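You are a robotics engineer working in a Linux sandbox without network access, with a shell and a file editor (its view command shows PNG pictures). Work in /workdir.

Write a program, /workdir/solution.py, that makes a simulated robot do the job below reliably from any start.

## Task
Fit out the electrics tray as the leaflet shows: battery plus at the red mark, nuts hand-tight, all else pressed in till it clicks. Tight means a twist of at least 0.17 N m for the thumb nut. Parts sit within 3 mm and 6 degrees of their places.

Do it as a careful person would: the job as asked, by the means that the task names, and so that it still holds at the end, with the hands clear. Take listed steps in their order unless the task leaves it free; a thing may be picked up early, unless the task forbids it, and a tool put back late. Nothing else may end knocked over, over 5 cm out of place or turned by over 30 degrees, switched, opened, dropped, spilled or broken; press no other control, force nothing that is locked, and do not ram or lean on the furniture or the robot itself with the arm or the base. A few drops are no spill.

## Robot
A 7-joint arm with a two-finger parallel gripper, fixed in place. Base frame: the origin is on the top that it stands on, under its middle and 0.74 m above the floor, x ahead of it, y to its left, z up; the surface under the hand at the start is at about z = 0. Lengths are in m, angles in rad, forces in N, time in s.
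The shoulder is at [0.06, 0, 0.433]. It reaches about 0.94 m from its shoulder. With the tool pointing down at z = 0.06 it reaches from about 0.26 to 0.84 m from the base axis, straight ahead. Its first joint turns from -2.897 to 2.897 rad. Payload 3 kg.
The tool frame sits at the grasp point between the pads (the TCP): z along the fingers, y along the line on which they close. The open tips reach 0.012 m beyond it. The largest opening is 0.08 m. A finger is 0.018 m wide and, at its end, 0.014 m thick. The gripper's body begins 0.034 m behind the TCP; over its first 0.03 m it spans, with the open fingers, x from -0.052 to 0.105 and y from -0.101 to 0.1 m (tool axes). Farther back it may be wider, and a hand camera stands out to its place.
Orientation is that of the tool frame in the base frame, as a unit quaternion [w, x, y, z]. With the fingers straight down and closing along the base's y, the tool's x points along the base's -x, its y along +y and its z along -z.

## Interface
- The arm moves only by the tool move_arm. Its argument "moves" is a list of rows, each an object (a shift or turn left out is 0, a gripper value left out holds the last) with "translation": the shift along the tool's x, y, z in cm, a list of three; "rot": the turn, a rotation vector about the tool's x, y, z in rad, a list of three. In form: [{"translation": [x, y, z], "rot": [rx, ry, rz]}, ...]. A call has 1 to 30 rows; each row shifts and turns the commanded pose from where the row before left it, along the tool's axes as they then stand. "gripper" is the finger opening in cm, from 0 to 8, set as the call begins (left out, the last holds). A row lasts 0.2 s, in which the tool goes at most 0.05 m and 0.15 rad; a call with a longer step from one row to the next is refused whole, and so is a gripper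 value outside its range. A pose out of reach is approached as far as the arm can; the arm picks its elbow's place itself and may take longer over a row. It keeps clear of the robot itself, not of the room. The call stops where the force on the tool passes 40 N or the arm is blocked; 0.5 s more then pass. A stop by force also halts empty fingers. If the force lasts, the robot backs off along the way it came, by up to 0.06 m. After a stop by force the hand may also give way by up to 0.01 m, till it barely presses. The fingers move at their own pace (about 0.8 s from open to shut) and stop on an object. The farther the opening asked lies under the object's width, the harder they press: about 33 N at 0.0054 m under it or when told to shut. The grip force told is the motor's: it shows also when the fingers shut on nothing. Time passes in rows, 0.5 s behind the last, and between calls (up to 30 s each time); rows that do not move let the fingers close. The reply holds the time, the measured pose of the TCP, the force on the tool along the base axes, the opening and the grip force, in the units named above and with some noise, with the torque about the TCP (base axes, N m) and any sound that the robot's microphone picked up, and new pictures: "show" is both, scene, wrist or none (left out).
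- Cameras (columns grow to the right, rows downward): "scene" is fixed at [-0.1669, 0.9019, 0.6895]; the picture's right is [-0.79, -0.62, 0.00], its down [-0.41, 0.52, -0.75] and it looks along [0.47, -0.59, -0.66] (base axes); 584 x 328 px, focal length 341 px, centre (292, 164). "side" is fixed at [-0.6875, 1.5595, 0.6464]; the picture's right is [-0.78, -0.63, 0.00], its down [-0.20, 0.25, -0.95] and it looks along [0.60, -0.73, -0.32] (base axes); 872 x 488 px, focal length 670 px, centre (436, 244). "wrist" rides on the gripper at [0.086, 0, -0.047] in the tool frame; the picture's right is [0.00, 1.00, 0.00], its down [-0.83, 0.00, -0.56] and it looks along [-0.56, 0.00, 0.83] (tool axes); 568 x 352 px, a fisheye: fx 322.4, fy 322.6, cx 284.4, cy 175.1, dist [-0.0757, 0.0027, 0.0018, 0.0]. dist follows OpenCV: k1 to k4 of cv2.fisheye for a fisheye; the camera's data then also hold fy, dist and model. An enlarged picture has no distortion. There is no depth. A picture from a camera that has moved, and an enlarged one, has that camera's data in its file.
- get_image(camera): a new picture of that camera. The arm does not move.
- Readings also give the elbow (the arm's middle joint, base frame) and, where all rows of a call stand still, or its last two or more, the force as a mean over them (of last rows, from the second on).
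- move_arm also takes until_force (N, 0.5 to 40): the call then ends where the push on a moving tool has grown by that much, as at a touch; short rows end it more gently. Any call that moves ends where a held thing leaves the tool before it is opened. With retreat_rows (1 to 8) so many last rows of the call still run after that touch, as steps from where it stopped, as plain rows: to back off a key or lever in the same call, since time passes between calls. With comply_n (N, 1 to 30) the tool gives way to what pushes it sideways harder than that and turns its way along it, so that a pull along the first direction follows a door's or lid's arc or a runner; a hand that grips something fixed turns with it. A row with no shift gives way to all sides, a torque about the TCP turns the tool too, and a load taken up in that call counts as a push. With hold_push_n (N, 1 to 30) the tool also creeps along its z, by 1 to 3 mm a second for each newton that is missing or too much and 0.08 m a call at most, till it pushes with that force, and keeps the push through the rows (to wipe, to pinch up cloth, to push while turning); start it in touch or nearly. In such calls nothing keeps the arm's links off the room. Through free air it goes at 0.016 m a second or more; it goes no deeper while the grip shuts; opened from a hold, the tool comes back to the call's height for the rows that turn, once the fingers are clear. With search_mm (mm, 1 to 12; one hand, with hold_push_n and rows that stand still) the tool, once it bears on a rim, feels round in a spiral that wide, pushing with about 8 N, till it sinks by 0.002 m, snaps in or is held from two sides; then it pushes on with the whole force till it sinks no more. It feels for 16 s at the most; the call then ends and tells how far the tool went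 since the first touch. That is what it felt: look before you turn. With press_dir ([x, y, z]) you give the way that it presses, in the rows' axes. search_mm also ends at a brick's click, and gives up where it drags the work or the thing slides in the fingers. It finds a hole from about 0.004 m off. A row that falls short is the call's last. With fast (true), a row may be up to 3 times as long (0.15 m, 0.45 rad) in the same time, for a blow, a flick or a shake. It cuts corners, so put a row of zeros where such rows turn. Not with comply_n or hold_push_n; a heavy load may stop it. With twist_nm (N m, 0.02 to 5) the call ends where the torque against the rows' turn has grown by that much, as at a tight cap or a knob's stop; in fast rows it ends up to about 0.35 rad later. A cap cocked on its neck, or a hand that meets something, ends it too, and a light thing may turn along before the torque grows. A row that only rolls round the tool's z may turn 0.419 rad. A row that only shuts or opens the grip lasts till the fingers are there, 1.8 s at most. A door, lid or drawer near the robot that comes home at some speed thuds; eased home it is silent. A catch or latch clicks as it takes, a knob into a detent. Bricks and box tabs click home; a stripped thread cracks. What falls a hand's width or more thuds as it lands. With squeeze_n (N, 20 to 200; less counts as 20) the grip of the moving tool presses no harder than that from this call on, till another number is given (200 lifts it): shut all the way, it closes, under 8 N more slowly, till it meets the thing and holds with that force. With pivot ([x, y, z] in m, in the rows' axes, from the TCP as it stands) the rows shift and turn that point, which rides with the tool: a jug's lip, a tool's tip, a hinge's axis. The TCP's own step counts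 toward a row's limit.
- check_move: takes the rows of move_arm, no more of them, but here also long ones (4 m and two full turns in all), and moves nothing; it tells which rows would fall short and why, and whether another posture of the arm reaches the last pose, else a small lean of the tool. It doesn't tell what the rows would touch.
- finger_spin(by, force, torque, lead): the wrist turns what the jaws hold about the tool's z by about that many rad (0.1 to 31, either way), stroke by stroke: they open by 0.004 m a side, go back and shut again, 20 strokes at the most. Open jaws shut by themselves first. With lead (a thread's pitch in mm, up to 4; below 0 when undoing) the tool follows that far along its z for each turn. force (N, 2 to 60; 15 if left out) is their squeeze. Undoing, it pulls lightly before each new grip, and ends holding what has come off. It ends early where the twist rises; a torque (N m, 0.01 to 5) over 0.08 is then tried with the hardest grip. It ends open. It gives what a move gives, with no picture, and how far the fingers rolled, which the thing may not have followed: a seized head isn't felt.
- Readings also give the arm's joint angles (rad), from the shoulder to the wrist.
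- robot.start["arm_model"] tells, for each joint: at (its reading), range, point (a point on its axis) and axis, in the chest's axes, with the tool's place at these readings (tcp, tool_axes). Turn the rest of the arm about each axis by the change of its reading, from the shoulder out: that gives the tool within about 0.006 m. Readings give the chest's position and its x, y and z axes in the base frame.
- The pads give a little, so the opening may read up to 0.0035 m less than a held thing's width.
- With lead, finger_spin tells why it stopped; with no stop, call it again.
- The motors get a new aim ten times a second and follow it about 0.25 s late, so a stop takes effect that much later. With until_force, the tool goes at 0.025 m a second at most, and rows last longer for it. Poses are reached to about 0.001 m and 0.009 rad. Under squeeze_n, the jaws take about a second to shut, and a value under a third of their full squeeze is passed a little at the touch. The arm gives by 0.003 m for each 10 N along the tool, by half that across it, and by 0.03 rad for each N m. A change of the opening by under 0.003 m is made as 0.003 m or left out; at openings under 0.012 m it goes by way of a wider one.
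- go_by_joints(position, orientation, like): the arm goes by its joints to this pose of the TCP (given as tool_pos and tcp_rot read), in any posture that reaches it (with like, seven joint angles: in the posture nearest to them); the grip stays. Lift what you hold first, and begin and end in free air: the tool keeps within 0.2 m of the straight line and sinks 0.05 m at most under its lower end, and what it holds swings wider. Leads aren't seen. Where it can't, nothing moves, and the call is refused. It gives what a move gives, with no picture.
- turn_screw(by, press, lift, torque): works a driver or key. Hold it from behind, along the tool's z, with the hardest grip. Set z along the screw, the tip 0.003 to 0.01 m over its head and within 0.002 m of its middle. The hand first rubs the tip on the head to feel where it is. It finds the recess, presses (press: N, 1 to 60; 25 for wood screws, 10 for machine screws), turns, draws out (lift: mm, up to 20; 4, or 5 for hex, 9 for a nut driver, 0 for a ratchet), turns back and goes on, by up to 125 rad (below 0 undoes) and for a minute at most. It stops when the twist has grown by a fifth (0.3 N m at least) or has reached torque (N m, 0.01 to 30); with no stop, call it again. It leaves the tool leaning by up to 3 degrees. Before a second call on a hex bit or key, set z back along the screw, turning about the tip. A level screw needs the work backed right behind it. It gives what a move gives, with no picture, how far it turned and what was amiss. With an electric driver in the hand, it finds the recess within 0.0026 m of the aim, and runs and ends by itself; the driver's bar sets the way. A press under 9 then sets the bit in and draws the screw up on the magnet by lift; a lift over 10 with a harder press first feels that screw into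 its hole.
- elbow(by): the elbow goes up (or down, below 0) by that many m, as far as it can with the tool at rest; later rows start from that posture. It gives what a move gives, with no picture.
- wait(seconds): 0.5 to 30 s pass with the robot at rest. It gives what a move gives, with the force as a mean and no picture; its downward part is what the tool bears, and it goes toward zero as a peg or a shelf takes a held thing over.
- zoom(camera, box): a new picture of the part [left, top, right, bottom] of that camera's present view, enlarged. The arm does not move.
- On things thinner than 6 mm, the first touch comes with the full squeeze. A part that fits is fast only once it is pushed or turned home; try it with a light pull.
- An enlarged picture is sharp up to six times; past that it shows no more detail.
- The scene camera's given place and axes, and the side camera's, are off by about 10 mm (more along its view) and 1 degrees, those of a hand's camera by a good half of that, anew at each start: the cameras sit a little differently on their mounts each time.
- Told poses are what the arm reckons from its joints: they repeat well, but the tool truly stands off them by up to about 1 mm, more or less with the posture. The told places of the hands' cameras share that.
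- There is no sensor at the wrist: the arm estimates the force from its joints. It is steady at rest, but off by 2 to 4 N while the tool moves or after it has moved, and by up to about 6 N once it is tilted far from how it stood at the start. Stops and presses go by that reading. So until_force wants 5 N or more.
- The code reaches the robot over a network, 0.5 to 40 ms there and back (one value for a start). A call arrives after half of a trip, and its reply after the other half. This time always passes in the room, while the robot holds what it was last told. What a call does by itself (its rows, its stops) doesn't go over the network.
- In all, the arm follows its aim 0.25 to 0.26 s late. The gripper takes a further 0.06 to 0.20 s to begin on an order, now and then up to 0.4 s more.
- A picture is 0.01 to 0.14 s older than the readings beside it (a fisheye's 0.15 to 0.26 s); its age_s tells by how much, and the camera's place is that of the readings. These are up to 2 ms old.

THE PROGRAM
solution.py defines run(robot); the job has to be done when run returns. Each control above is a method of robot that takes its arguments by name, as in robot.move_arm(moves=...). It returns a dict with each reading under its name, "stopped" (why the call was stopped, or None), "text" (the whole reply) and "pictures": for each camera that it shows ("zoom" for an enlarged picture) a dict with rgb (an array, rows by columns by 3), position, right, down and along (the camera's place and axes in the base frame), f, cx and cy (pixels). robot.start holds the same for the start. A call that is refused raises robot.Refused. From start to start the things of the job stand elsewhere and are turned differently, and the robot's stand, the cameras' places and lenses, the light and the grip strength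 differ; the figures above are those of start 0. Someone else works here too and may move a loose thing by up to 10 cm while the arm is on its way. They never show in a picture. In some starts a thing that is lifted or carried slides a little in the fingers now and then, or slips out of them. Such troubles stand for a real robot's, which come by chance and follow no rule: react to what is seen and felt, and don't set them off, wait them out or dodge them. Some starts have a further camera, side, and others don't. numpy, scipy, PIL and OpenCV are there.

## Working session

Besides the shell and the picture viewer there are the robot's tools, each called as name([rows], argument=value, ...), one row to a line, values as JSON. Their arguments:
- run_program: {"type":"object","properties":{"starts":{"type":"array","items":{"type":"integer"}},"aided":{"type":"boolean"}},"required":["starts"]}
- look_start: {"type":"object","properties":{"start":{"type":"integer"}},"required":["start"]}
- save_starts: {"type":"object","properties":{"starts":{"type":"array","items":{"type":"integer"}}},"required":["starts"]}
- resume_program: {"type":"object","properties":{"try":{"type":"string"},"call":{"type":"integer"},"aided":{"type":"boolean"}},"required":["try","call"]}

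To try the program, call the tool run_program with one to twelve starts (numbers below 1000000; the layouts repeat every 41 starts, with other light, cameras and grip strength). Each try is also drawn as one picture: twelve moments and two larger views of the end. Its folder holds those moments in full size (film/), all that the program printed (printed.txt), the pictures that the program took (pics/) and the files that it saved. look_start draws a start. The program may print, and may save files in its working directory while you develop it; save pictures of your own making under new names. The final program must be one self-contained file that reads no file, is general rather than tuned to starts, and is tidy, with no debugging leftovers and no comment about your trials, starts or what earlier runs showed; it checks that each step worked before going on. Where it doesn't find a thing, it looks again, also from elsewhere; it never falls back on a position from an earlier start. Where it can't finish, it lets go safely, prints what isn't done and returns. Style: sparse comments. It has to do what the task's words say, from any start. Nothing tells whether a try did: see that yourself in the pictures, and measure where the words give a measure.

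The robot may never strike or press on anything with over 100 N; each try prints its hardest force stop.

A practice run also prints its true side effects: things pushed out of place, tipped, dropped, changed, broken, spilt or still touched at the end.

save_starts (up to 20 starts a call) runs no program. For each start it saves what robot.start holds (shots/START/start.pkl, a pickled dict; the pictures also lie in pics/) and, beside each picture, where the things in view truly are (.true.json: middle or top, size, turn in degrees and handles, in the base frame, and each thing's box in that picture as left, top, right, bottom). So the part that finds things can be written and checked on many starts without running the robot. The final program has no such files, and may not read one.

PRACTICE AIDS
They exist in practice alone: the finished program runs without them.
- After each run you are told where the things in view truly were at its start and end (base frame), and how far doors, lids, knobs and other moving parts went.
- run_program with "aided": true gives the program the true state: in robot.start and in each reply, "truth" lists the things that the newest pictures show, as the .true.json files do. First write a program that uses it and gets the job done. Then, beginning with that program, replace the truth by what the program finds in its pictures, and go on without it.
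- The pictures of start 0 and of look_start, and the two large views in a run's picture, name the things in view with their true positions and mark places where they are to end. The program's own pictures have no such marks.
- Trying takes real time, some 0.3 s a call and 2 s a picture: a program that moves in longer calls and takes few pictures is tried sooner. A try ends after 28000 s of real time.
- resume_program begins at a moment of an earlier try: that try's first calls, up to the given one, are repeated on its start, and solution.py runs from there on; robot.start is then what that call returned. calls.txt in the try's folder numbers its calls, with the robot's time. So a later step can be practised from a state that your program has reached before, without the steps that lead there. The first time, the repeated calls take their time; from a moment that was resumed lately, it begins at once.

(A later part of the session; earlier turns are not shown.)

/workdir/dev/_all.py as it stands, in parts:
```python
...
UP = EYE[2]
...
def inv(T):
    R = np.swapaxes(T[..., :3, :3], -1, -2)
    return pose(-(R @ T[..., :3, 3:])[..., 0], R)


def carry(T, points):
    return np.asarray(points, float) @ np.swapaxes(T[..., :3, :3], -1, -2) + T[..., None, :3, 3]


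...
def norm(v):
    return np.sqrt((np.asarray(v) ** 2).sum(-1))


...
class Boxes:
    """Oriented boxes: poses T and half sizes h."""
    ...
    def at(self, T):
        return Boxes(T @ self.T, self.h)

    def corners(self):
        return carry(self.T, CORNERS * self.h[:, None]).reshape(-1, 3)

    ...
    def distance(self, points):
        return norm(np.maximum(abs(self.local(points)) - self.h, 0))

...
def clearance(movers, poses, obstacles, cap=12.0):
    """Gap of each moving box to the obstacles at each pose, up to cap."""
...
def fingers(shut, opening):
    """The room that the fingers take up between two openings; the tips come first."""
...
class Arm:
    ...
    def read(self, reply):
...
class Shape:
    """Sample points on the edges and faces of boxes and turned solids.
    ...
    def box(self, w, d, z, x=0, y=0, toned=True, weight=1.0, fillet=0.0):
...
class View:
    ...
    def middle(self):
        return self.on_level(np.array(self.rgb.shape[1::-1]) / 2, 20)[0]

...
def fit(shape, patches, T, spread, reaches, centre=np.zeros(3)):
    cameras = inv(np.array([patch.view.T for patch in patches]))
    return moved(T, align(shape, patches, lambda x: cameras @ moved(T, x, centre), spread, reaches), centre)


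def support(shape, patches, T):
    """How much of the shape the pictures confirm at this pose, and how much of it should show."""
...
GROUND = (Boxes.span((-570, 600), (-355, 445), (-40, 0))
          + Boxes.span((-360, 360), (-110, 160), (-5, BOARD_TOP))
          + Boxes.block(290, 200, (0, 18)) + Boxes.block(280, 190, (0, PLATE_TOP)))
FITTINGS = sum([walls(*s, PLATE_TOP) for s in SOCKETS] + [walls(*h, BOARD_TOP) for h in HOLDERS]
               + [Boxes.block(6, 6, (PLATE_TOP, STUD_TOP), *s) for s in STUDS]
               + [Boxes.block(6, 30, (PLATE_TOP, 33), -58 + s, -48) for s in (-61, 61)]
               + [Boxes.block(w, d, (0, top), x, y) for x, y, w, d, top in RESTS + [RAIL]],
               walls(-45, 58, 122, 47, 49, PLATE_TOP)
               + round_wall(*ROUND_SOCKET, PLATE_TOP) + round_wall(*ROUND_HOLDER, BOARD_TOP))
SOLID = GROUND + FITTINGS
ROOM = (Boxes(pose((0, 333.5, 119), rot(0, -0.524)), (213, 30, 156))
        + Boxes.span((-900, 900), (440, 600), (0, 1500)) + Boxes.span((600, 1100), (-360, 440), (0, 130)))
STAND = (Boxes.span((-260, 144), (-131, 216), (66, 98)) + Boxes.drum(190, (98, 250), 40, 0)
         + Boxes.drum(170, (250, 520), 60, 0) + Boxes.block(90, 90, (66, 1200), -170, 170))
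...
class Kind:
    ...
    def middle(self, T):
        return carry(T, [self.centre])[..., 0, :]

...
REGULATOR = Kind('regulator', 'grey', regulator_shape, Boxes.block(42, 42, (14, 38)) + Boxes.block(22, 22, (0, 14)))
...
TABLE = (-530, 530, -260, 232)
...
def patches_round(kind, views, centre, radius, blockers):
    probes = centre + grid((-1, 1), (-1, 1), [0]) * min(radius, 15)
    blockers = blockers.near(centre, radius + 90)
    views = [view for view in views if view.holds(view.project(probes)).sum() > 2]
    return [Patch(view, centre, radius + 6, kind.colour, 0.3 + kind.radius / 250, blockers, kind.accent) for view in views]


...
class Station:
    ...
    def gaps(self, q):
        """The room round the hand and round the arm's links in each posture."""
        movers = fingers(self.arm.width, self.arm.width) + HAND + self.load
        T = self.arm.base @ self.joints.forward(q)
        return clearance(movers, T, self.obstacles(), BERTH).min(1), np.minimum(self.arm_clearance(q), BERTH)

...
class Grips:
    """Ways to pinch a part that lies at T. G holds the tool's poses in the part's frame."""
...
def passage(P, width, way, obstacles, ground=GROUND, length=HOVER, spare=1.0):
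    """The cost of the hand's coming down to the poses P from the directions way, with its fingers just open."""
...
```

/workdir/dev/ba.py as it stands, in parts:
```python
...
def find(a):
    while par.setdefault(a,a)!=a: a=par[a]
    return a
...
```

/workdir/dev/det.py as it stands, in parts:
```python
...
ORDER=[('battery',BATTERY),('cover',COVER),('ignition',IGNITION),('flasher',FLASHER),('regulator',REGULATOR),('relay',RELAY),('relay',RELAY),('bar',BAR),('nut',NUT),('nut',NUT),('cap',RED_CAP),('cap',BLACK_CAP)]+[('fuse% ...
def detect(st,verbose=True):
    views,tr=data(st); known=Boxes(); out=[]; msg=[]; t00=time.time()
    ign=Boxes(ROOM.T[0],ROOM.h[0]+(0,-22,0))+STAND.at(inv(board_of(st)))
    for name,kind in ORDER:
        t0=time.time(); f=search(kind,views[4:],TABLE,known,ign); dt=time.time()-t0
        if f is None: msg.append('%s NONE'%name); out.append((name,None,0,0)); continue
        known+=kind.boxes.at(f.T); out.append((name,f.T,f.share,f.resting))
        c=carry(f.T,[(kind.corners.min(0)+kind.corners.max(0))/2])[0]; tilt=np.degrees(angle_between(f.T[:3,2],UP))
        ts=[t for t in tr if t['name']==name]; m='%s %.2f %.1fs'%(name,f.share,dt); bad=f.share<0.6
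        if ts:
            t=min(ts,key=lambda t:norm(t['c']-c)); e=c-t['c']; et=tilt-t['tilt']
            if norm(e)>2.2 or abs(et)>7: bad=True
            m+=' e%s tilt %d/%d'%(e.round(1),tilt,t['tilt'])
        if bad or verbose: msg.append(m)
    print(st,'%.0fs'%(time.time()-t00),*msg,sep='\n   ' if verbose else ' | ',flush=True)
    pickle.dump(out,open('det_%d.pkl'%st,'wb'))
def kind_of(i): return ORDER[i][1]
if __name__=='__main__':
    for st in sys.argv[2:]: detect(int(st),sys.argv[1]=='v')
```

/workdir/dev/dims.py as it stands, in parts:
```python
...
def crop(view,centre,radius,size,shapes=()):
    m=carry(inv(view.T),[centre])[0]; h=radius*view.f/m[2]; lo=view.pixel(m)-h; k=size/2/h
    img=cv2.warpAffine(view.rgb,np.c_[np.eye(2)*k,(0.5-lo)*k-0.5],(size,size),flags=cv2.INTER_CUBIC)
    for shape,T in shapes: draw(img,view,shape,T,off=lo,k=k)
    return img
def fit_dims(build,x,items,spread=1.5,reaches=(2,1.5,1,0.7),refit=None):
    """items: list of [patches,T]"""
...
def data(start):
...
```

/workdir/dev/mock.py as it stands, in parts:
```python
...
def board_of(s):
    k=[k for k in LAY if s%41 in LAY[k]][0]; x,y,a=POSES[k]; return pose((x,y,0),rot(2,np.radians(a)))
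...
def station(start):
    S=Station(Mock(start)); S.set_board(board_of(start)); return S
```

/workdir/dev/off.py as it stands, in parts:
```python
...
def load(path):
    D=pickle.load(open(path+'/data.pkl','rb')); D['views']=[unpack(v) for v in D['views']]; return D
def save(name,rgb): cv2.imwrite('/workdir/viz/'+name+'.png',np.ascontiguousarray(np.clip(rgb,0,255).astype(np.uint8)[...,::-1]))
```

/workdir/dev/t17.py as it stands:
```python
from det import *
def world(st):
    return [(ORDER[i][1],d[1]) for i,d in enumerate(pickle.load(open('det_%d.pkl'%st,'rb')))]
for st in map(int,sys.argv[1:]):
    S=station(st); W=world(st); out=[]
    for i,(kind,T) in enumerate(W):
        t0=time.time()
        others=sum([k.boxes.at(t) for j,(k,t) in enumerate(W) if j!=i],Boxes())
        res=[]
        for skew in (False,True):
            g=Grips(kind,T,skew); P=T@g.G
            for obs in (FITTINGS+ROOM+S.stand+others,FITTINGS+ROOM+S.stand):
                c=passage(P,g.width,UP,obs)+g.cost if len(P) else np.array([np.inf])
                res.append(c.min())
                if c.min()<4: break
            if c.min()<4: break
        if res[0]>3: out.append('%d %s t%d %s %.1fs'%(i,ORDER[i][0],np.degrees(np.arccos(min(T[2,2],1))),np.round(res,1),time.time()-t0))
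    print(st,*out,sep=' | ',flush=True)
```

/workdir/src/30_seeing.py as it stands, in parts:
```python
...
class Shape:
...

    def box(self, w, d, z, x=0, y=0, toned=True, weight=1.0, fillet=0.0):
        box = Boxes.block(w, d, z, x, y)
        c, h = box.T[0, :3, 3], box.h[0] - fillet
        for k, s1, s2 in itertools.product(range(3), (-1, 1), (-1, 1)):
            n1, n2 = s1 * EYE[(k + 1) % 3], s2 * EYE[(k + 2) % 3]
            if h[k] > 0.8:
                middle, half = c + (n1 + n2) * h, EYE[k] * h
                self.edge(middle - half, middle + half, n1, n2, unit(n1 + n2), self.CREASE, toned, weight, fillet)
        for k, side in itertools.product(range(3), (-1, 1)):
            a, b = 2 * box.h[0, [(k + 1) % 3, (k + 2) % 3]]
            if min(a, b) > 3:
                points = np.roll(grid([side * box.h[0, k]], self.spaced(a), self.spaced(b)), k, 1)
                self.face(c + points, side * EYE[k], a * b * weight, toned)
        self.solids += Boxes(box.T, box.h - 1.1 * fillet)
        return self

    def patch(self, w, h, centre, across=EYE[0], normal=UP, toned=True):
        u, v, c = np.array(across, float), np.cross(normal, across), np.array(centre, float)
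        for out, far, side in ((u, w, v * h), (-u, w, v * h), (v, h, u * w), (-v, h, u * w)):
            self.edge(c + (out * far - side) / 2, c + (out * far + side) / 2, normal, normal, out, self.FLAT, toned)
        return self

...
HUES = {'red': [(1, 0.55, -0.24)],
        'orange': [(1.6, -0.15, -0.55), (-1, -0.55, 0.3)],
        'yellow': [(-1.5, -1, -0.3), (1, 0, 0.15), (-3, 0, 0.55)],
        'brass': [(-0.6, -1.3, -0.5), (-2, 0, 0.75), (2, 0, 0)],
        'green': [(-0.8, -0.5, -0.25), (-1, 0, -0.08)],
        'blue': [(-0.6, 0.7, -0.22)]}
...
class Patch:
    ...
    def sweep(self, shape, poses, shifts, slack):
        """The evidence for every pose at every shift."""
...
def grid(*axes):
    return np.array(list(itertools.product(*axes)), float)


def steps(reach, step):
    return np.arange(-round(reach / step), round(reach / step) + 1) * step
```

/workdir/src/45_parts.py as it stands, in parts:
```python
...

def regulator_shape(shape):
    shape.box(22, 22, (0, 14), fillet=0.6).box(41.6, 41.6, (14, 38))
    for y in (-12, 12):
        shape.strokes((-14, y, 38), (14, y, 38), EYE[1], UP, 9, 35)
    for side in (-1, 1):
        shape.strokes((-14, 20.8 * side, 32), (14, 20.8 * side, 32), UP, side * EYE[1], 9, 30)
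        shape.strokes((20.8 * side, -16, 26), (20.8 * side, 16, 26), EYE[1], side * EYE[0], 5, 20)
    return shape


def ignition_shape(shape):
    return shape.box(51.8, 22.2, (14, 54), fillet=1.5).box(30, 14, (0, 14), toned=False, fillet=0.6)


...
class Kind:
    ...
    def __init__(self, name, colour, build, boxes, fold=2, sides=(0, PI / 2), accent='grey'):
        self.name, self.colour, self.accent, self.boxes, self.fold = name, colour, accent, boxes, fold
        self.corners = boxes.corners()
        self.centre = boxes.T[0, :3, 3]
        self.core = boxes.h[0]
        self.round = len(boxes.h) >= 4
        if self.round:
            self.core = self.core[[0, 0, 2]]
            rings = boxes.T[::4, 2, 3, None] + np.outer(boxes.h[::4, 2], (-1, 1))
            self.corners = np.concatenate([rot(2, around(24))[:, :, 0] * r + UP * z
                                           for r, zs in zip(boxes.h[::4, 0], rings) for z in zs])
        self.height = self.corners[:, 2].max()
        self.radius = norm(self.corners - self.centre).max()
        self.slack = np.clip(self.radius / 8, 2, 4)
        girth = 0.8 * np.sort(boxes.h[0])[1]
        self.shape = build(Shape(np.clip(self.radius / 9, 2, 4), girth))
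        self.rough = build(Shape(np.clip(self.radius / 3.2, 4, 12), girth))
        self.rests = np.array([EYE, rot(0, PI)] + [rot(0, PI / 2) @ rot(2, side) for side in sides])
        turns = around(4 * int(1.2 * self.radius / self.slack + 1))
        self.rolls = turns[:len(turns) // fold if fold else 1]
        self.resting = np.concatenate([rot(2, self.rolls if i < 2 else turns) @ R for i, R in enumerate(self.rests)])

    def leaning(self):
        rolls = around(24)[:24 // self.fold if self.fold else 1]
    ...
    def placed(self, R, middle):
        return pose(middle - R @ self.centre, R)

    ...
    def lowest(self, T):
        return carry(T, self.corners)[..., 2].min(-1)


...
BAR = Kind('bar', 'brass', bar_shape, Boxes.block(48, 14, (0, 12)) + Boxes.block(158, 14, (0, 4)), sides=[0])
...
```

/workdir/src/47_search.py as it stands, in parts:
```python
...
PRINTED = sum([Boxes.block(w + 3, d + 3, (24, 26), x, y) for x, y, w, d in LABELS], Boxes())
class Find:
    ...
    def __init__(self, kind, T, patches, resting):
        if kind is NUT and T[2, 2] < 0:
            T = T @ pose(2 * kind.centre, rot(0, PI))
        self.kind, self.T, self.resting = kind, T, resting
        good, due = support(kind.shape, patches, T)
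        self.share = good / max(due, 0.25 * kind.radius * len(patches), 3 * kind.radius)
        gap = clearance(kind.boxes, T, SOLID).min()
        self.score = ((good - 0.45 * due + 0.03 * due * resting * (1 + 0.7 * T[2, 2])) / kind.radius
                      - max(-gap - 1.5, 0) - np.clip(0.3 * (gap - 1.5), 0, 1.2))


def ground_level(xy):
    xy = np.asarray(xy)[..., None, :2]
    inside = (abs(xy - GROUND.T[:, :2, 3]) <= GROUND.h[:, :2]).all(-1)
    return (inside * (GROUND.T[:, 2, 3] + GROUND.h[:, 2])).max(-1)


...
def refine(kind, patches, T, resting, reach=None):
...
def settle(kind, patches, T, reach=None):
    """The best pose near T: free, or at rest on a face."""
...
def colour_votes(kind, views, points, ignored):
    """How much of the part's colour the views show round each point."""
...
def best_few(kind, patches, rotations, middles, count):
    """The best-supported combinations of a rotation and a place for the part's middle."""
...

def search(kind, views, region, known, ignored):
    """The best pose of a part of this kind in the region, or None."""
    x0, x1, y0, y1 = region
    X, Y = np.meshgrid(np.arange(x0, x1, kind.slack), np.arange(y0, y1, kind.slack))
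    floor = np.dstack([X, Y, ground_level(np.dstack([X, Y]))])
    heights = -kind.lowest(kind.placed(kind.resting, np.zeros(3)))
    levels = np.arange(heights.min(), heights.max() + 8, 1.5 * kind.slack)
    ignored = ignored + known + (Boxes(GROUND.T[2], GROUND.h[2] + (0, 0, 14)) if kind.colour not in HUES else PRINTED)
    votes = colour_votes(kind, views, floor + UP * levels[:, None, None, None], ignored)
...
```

View /workdir/viz/a.png

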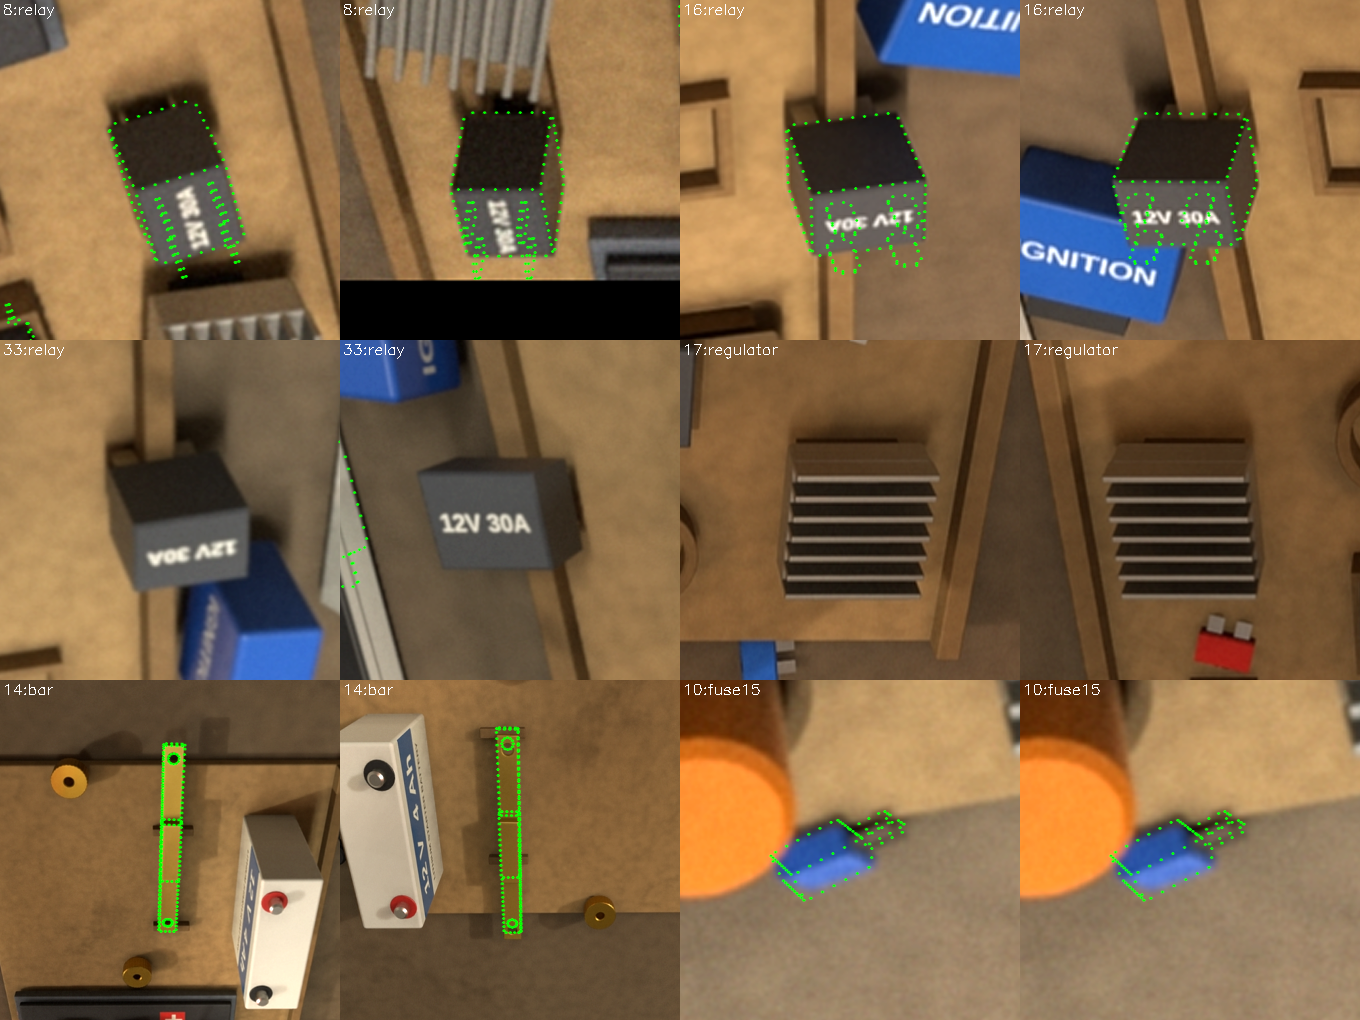

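```bash
cd /workdir/dev; export OMP_NUM_THREADS=1 OPENBLAS_NUM_THREADS=1; cat > t21.py <<'E'
from det import *
def build(x,step=3):
    s=Shape(step).box(22,22,(0,14),fillet=.6,toned=False).box(x[0],x[1],(14,x[2]),toned=False)
    for i in range(-3,4): s.box(x[3],x[1],(x[2],x[4]),i*x[5],toned=False)
    return s
x=np.array([42,42,20,2,38,6.65]); items=[]; ims=[]
for st in (0,28,35,38,22,30,37,40):
    views,tr=data(st); T=pickle.load(open('det_%d.pkl'%st,'rb'))[4][1]; c=REGULATOR.middle(T)
    items.append([patches_round(REGULATOR,views[4:],c,36,FITTINGS),T])
x=fit_dims(build,x,items,reaches=(2,1.5,1,.7,.7),refit=lambda s,p,T,r:fit(s,p,T,[1,1,1,.03,.03,.03],(r,),REGULATOR.centre)); print(x)
for ps,T in items[:4]:
    for p in ps[:2]: ims.append(crop(p.view,REGULATOR.middle(T),40,360,[(build(x),T)]))
print([round(np.divide(*support(build(x),ps,T)),2) for ps,T in items])
save('a',np.clip(np.vstack([np.hstack(ims[:4]),np.hstack(ims[4:8])])*1.3,0,255))
E
python3 t21.py
```

```text
[40.86 41.52 19.05  2.33 37.81  6.65]
[np.float64(0.82), np.float64(0.55), np.float64(0.63), np.float64(0.67), np.float64(0.85), np.float64(0.84), np.float64(0.74), np.float64(0.65)]
```

View /workdir/viz/a.png

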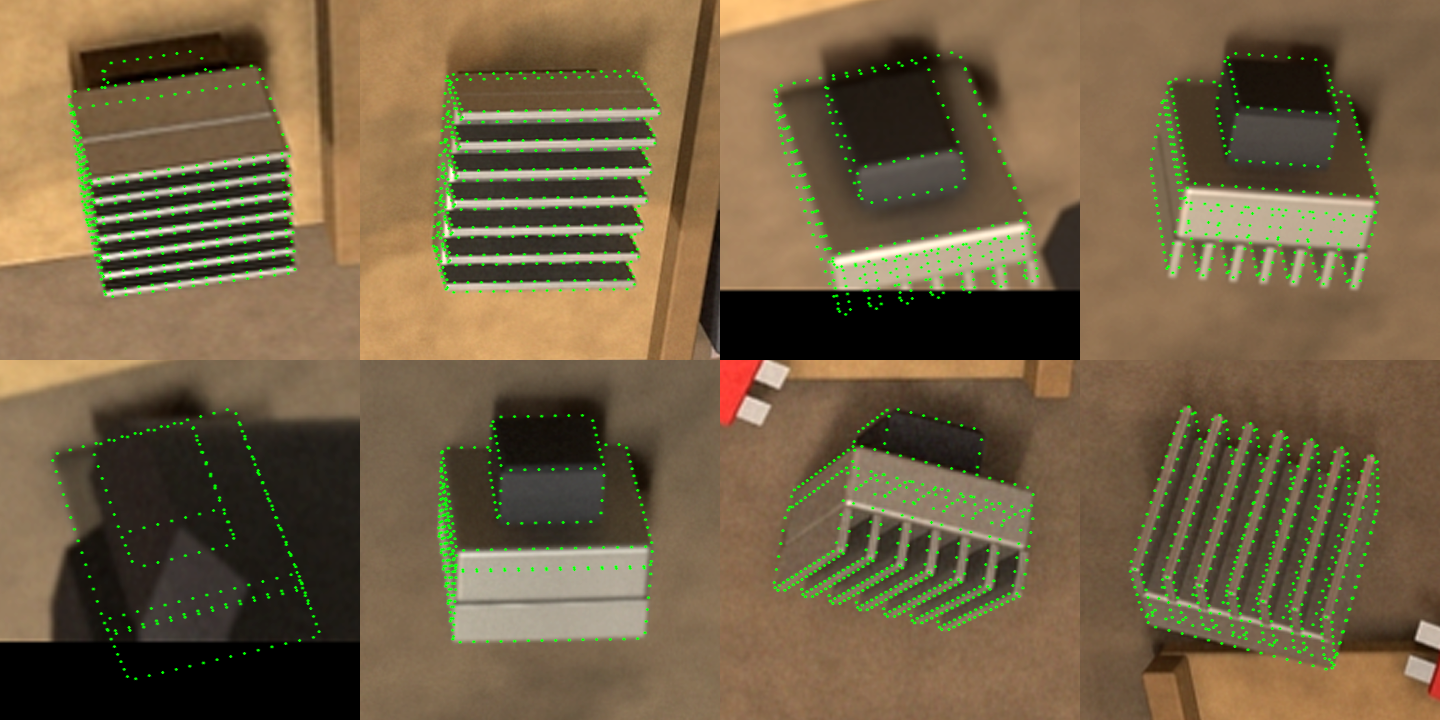

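```bash
cd /workdir/dev; export OMP_NUM_THREADS=1 OPENBLAS_NUM_THREADS=1; sed -i 's/x=np.array(\[42,42,20,2,38,6.65\])/x=np.array([42,42,26,2,38,6.65])/' t21.py; python3 t21.py; cd ..; python3 - <<'E'
p='src/45_parts.py'; s=open(p).read()
old=s[s.index("def regulator_shape"):s.index("def ignition_shape")]
new='''def regulator_shape(shape):
    shape.box(22, 22, (0, 14), fillet=0.6).box(41.5, 41.5, (14, 26), toned=False, faces=False)
    for x in steps(20, 6.65):
        shape.box(2.1, 41.5, (26, 37.9), x, toned=False, weight=0.45, faces=False)
    return shape


'''
s=s.replace(old,new)
open(p,'w').write(s)
p='src/30_seeing.py'; s=open(p).read()
s=s.replace("def box(self, w, d, z, x=0, y=0, toned=True, weight=1.0, fillet=0.0):","def box(self, w, d, z, x=0, y=0, toned=True, weight=1.0, fillet=0.0, faces=True):")
s=s.replace("            if min(a, b) > 3:","            if faces and min(a, b) > 3:")
open(p,'w').write(s)
p='src/47_search.py'; s=open(p).read()
s=s.replace('''        gap = clearance(kind.boxes, T, SOLID).min()
''','''        gaps = clearance(kind.boxes, T, SOLID)[0]
        sunk = -min(gaps[0], clearance(kind.boxes, T, GROUND).min())
''').replace("- max(-gap - 1.5, 0) - np.clip(0.3 * (gap - 1.5), 0, 1.2))","- max(sunk - 1.5, 0) - np.clip(0.3 * (gaps.min() - 1.5), 0, 1.2))")
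old=s[s.index("def search("):]
new='''def best_of(kind, finds, known):
    finds = [find for find in finds if find and clearance(kind.boxes, find.T, known).min() > -3]
    return max(finds, key=lambda find: find.score, default=None)


def search_among(kind, views, places, middles, known, sure=0.75):
    """The best pose of a part that rests on one of the places or leans with its middle at one of the middles."""
    centre = places.mean(0) + UP * kind.heights.mean()
    patches = patches_round(kind, views, centre, norm(places - places.mean(0)).max() + kind.radius, FITTINGS + known)
    if not patches:
        return None
    finds = [refine(kind, patches, T, True) for lift in ((0, 6.5) if kind is BAR else (0,))
             for T in best_few(kind, patches, (kind.resting, kind.heights), places + UP * lift, 4)]
    best = best_of(kind, finds, known)
    best = best and best_of(kind, [best, settle(kind, patches, best.T)], known)
    if not best or best.share < sure:
        rotations = kind.leaning()
        leaning = best_few(kind, patches, (rotations, np.zeros(len(rotations))), middles, 5)
        best = best_of(kind, [best] + [settle(kind, patches, T) for T in leaning], known)
    return best


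def floor_of(region, step):
    X, Y = np.meshgrid(np.arange(*region[:2], step), np.arange(*region[2:], step))
    return np.dstack([X, Y, ground_level(np.dstack([X, Y]))])


def search_near(kind, views, centre, reach, known, sure=0.75):
    offsets = steps(reach, kind.slack)
    places = centre + grid(offsets, offsets, [0])
    places[:, 2] = ground_level(places)
    return search_among(kind, views, places, centre + grid(*[steps(1, 1) * 1.5 * kind.slack] * 3), known, sure)


def search_by_colour(kind, views, region, known, ignored):
    floor = floor_of(region, kind.slack)
    levels = np.arange(kind.heights.min(), kind.heights.max() + 8, 1.5 * kind.slack)
    ignored = ignored + known + (Boxes(GROUND.T[2], GROUND.h[2] + (0, 0, 14)) if kind.colour not in HUES else PRINTED)
    votes = colour_votes(kind, views, floor + UP * levels[:, None, None, None], ignored)
    peaks = votes.max(0)
    count, labels = cv2.connectedComponents((peaks > 0.3).astype(np.uint8))
    best = None
    for mask in sorted((labels == i for i in range(1, count)), key=lambda mask: -np.sort(peaks[mask])[-12:].sum())[:6]:
        mask = mask & (peaks > 0.6 * peaks[mask].max())
        places = floor[cv2.dilate(mask.astype(np.uint8), np.ones((3, 3), np.uint8)) > 0]
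        k, n = np.unravel_index(np.argsort(-votes[:, mask].ravel())[:60], (len(levels), mask.sum()))
        best = best_of(kind, [best, search_among(kind, views, places, floor[mask][n] + UP * levels[k, None], known)], known)
        if best and best.share > 0.8:
            break
    return best


def search_by_outline(kind, views, region, known, ignored):
    """Tries resting poses all over the region, whatever the colours."""
    floor = floor_of(region, 1.3 * kind.slack)
    tops = []
    for strip in np.array_split(floor, floor.shape[0] // 28 + 1):
        for tile in np.array_split(strip, floor.shape[1] // 28 + 1, 1):
            places = tile.reshape(-1, 3)
            places = places[(known + ignored).distance(places + UP * kind.heights.min()).min(1) > kind.core.min()]
            centre = tile.mean((0, 1))
            patches = patches_round(kind, views, centre, np.ptp(tile[..., :2], axis=(0, 1)).max() * 0.7 + kind.radius, Boxes())
            if len(places) and patches:
                poses = kind.placed(kind.resting, centre + kind.heights[:, None] * UP)
                scores = sum(patch.sweep(kind.rough, poses, places - centre, kind.slack) for patch in patches)
                i, j = np.unravel_index(scores.argmax(), scores.shape)
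                tops.append((scores[i, j] / np.sqrt(len(patches)), kind.middle(poses[i]) + places[j] - centre))
    tops.sort(key=lambda top: -top[0])
    return best_of(kind, [search_near(kind, views, middle, 2 * kind.slack, known) for _, middle in tops[:4]], known)


def search(kind, views, region, known, ignored):
    """The best pose of a part of this kind in the region, or None."""
    best = search_by_colour(kind, views, region, known, ignored)
    if not best or best.share < 0.62:
        best = best_of(kind, [best, search_by_outline(kind, views, region, known, ignored)], known)
    return best
'''
s=s.replace(old,new)
open(p,'w').write(s)
p='src/45_parts.py'; s=open(p).read()
s=s.replace('''for i, R in enumerate(self.rests)])
''','''for i, R in enumerate(self.rests)])
        self.heights = -self.lowest(self.placed(self.resting, np.zeros(3)))
''')
open(p,'w').write(s)
E
cd dev; python3 -c "import off"; python3 det.py v 17 > d1.txt & python3 det.py q 8 16 33 14; wait; cat d1.txt
```

```text
[41.12 41.46 26.74  2.34 37.73  6.65]
[np.float64(0.87), np.float64(0.66), np.float64(0.73), np.float64(0.82), np.float64(0.89), np.float64(0.88), np.float64(0.76), np.float64(0.77)]
8 | 63s
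16 | 77s | regulator 0.56 47.5s e[ 2.  -0.7  3.1] tilt 0/0
33 | 51s
14 | 49s
17
   33s
   battery 0.83 2.9s e[-0.1 -0.2 -0.2] tilt 0/0
   cover 0.84 1.0s
   ignition 0.89 0.6s e[-0.  -0.5 -0.7] tilt 90/90
   flasher 0.73 3.4s
   regulator 0.89 8.7s e[-0.  -0.1 -0.2] tilt 0/0
   relay 0.86 0.4s e[-0.3  0.1 -0. ] tilt 90/90
   relay 0.83 3.0s e[-0.3 -1.  -0.8] tilt 2/0
   bar 0.92 1.7s e[-0.1 -0.  -0.5] tilt 0/0
   nut 0.82 0.8s e[-0.2  0.1 -0.8] tilt 0/0
   nut 0.70 1.8s e[ 0.5  0.  -0.4] tilt 0/0
   cap 0.88 0.5s e[ 0.3 -0.1 -0.1] tilt 0/0
   cap 0.78 2.3s e[-0.2  0.1 -0.6] tilt 0/0
   fuse30 0.86 0.9s e[-0.2 -0.1  0.4] tilt 0/0
   fuse15 0.86 0.9s e[0.2 0.1 0.1] tilt 89/90
   fuse10 0.93 0.9s e[ 0.4  0.  -0.5] tilt 90/90
   fuse10 0.96 0.9s e[-0.3 -0.5 -0.2] tilt 90/90
   fuse20 0.77 1.9s e[-0.5 -0.2  0.3] tilt 0/0
   fuse5 0.92 0.8s e[ 0.1 -0.4 -0. ] tilt 89/90
```

```bash
cd /workdir; export OMP_NUM_THREADS=1 OPENBLAS_NUM_THREADS=1; python3 - <<'E'
p='src/45_parts.py'; s=open(p).read()
s=s.replace("(14, 26), toned=False, faces=False)","(14, 26.6), toned=False, faces=False)")
s=s.replace('''        shape.box(2.1, 41.5, (26, 37.9), x, toned=False, weight=0.45, faces=False)
''','''        first, inner = len(shape.p), abs(x) < 19
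        shape.box(2.1, 41.5, (26.6, 37.8), x, toned=False, weight=0.35 if inner else 0.8, faces=False)
        shape.kind[first:] = shape.MARK if inner else shape.CREASE
''')
open(p,'w').write(s)
E
cd dev; python3 -c "import off"; cat > t22.py <<'E'
from det import *
i=int(sys.argv[1]); kind=ORDER[i][1]; out=[]
for st in map(int,sys.argv[2:]):
    views,tr=data(st); det=pickle.load(open('det_%d.pkl'%st,'rb')); known=sum([ORDER[j][1].boxes.at(det[j][1]) for j in range(i)],Boxes())
    ign=Boxes(ROOM.T[0],ROOM.h[0]+(0,-22,0))+STAND.at(inv(board_of(st))); t0=time.time()
    f=search(kind,views[4:],TABLE,known,ign); c=carry(f.T,[(kind.corners.min(0)+kind.corners.max(0))/2])[0]
    e=min([norm(t['c']-c) for t in tr if t['name']==ORDER[i][0]]+[-1e3*0+999]); out.append('%d:%.2f,%.1f,%.0fs'%(st,f.share,e,time.time()-t0))
    det[i]=(det[i][0],f.T,f.share,f.resting); pickle.dump(det,open('det_%d.pkl'%st,'wb'))
print(*out)
E
python3 t22.py 4 $(seq 0 2 40) > d1.txt & python3 t22.py 4 $(seq 1 2 40); wait; cat d1.txt
```

```text
1:0.78,1.3,9s 3:0.62,2.3,12s 5:0.80,0.2,12s 7:0.85,0.9,8s 9:0.80,0.2,8s 11:0.84,0.2,10s 13:0.67,0.9,10s 15:0.75,0.8,11s 17:0.87,0.2,8s 19:0.83,0.5,12s 21:0.74,0.8,12s 23:0.81,0.3,7s 25:0.78,0.3,10s 27:0.76,0.3,7s 29:0.74,0.4,10s 31:0.69,0.1,12s 33:0.74,0.2,9s 35:0.73,0.7,15s 37:0.74,0.4,12s 39:0.82,0.3,9s
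0:0.82,0.2,10s 2:0.84,0.9,4s 4:0.78,0.2,8s 6:0.73,0.2,12s 8:0.67,0.2,14s 10:0.72,9.2,9s 12:0.71,0.4,12s 14:0.71,0.7,15s 16:0.75,0.2,13s 18:0.76,0.2,10s 20:0.72,0.2,9s 22:0.83,0.5,10s 24:0.81,0.2,4s 26:0.82,0.9,9s 28:0.64,0.7,10s 30:0.81,0.5,10s 32:0.82,0.2,7s 34:0.78,0.4,10s 36:0.82,0.1,15s 38:0.46,514.2,66s 40:0.77,0.2,13s
```

```bash
cd /workdir/dev; export OMP_NUM_THREADS=1 OPENBLAS_NUM_THREADS=1; sed -i 's/^    S=station(st); W=world(st)/    S=station(st); W=[w for w in world(st) if w[1] is not None]/' t17.py; python3 t17.py $(seq 0 2 40) > d1.txt & python3 t17.py $(seq 1 2 40) > d2.txt; wait; sort -n d1.txt d2.txt | sed 's/ [0-9.]*s\b//g; s/ 1 cover t0 \[inf inf inf inf\]/ C/'
```

```text
0 | C | 12 fuse30 t89 [inf inf 4.7 4.7] | 15 fuse10 t90 [inf inf 4.4 4.1]
1 | C | 7 bar t0 [inf 0.6] | 14 fuse10 t90 [inf inf 8.  4.5] | 15 fuse10 t89 [inf inf 7.  4.7]
2 | 7 bar t0 [inf 0.6] | 12 fuse30 t90 [inf inf 5.1 5.1] | 13 fuse15 t89 [inf inf inf inf] | 15 fuse10 t89 [inf inf 6.2 4.4] | 16 fuse20 t90 [3.1]
3 | 1 cover t0 [ inf  inf 11.2 11.2] | 7 bar t0 [inf 0.6] | 12 fuse30 t89 [inf 1.8] | 14 fuse10 t90 [inf  1.] | 15 fuse10 t89 [inf 1.3] | 17 fuse5 t89 [inf 2.5]
4 | C | 7 bar t0 [inf 0.6] | 14 fuse10 t90 [inf inf 3.9] | 15 fuse10 t90 [inf inf 3.9] | 16 fuse20 t89 [inf inf inf inf] | 17 fuse5 t90 [inf inf 4.3 4.3]
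5 | 1 cover t0 [ inf  inf 12.3 12.3] | 7 bar t0 [inf 0.6] | 16 fuse20 t89 [inf 1.7]
6 | 7 bar t0 [inf 0.6]
7 | 1 cover t7 [3.2] | 7 bar t0 [inf 0.6]
8 | C | 7 bar t0 [3.6] | 13 fuse15 t90 [inf inf inf inf]
9 | C | 7 bar t0 [inf 0.6] | 12 fuse30 t90 [inf 1.6] | 13 fuse15 t90 [inf 1.4]
10 | 7 bar t0 [inf 0.6] | 15 fuse10 t90 [11.3  0.8] | 17 fuse5 t89 [inf inf 5.4 5.4]
11 | C | 14 fuse10 t90 [5.4 5.4 5.7 5.7] | 15 fuse10 t89 [inf inf inf inf]
12 | 1 cover t0 [5.3 5.3 5.5 5.5] | 7 bar t0 [inf 0.6] | 13 fuse15 t94 [inf inf 5.2 4.1] | 15 fuse10 t90 [6.1 1.3] | 16 fuse20 t90 [8.  1.3]
13 | 7 bar t0 [inf 0.6] | 13 fuse15 t122 [4.4 1.6] | 17 fuse5 t89 [inf inf  5.  5.]
14 | 1 cover t2 [inf inf inf inf]
15 | 15 fuse10 t112 [3.1]
16 | 7 bar t0 [inf 0.6] | 12 fuse30 t89 [inf inf inf inf] | 13 fuse15 t90 [inf inf 5.3 5.3] | 14 fuse10 t90 [inf inf 4.3 4.3]
17 | 7 bar t0 [inf 0.6]
18 | C | 7 bar t0 [inf 0.6] | 15 fuse10 t112 [inf inf 4.8 4.6] | 17 fuse5 t90 [3.1]
19 | 1 cover t0 [5.4 5.4 6.4 5.5] | 7 bar t0 [inf 0.6] | 14 fuse10 t90 [inf  1.]
20 | C | 15 fuse10 t90 [inf inf 5.6 4.7] | 17 fuse5 t89 [inf inf 5.3 5.3]
21 | 7 bar t0 [inf 0.6] | 12 fuse30 t90 [3.3]
22 | 1 cover t7 [4.2 3.8] | 7 bar t0 [inf 0.6] | 17 fuse5 t89 [inf inf 5.3 5.3]
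23 | 1 cover t0 [ inf  inf 13.1 13.1] | 7 bar t0 [inf 0.6] | 16 fuse20 t89 [8.5 8.5 3.7]
24 | 1 cover t0 [ inf  inf 13.6 13.6] | 7 bar t0 [inf 0.6] | 13 fuse15 t90 [8.4 0.5] | 14 fuse10 t90 [inf inf 4.9 4.9] | 16 fuse20 t89 [inf inf 5.6 5.6]
25 | 7 bar t0 [inf 0.6] | 15 fuse10 t120 [inf inf 4.7 4.3]
26
27
28 | C | 16 fuse20 t90 [inf inf 6.1 5.8]
29 | 1 cover t1 [3.] | 5 relay t89 [4.8 1. ] | 7 bar t0 [inf 0.6] | 15 fuse10 t90 [7.2 7.2 3.1]
30 | 1 cover t0 [5.4 5.4 5.5 5.5] | 7 bar t0 [inf 0.6] | 12 fuse30 t90 [inf 0.6] | 15 fuse10 t90 [inf inf 4.5 4.5]
31 | 1 cover t2 [ inf  inf 12.9 12.9] | 7 bar t0 [3.4] | 17 fuse5 t90 [5.6 5.6 5.4 5.4]
32 | 7 bar t0 [inf 0.6] | 14 fuse10 t89 [5.6 5.6 3.1]
33 | 1 cover t0 [ inf  inf 17.5 17.5] | 12 fuse30 t90 [inf inf 3.4] | 15 fuse10 t90 [3.3] | 16 fuse20 t89 [inf 1.7]
34 | C | 7 bar t0 [inf 0.6] | 13 fuse15 t90 [inf 0.5] | 17 fuse5 t90 [inf 1.4]
35 | 7 bar t0 [6.5 0.6] | 12 fuse30 t90 [inf inf 6.3 6.3] | 17 fuse5 t89 [8.6 8.6 3.5]
36 | 14 fuse10 t90 [inf  2.]
37 | 1 cover t0 [inf inf 5.9 5.7] | 7 bar t0 [inf 0.6] | 13 fuse15 t90 [inf inf 7.6 4.4] | 14 fuse10 t90 [inf 1.5] | 16 fuse20 t89 [6.4 0.5]
38 | 7 bar t0 [inf 0.6] | 16 fuse20 t90 [inf 1.3] | 17 fuse5 t89 [inf inf 5.4 5.4]
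39 | C | 7 bar t0 [inf 0.6] | 13 fuse15 t89 [inf inf inf inf] | 14 fuse10 t90 [inf 2.2] | 15 fuse10 t90 [inf inf 6.1 6.1]
40 | 1 cover t0 [4.7 4.7 7.  7. ] | 7 bar t87 [inf 1.4] | 14 fuse10 t90 [5.6 1.6] | 16 fuse20 t89 [3.7]
```

```bash
cd /workdir/dev; export OMP_NUM_THREADS=1 OPENBLAS_NUM_THREADS=1; cat > top.py <<'E'
from det import *
def world(st): return [(ORDER[i][1],d[1]) for i,d in enumerate(pickle.load(open('det_%d.pkl'%st,'rb')))]
def top(c,layers,half=42,size=290,text=''):
    im=np.full((size,size,3),235,np.uint8); k=size/2/half
    for boxes,col,fill in layers:
        for C in boxes.corners().reshape(-1,8,3):
            u=np.c_[(C[:,0]-c[0])*k+size/2,size/2-(C[:,1]-c[1])*k]; h=cv2.convexHull(np.round(u*8).astype(np.int32))
            if fill: cv2.fillConvexPoly(im,h,col,cv2.LINE_AA,3)
            else: cv2.polylines(im,[h],True,col,1,cv2.LINE_AA,3)
    cv2.putText(im,text,(2,14),0,0.45,(0,0,0)); cv2.rectangle(im,(0,0),(size-1,size-1),(0,0,0)); return im
def sheet(ims,n=5):
    ims=ims+[ims[0]*0]*(-len(ims)%n); save('a',np.vstack([np.hstack(ims[i:i+n]) for i in range(0,len(ims),n)]))
if __name__=='__main__':
  ims=[]
  for a in sys.argv[1:]:
    st,i=map(int,a.split(':')); S=station(st); W=world(st); kind,T=W[i]
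    others=sum([k.boxes.at(t) for j,(k,t) in enumerate(W) if j!=i and t is not None],Boxes())
    L=[(GROUND,(120,120,120),0),(FITTINGS,(170,120,60),1),(others,(130,130,200),1),(kind.boxes.at(T),(220,40,40),1)]; best=(np.inf,)
    for skew in (0,1):
        g=Grips(kind,T,skew); P=T@g.G
        if len(P):
            c=passage(P,g.width,UP,FITTINGS+ROOM+S.stand)+g.cost; j=c.argmin()
            if c[j]<best[0]: best=(c[j],P[j],g.width[j])
    tx=''
    if len(best)>1: f=fingers(best[2]+2,best[2]+2); L.append((Boxes(f.T[:2],f.h[:2]).at(best[1]),(0,120,0),0)); tx='%.1f t%d'%(best[0],np.degrees(np.arccos(-best[1][2,2].clip(-1,1))))
    ims.append(top(kind.middle(T),L,text=a+' z%.0f '%kind.middle(T)[2]+tx))
  sheet(ims)
E
python3 top.py 2:13 4:16 8:13 11:15 16:12 39:13 0:12 0:15 1:14 2:12 2:15 4:14 4:17 10:17 12:13 18:15 28:16 35:12 37:13 39:15
```

```text
(no output)
```

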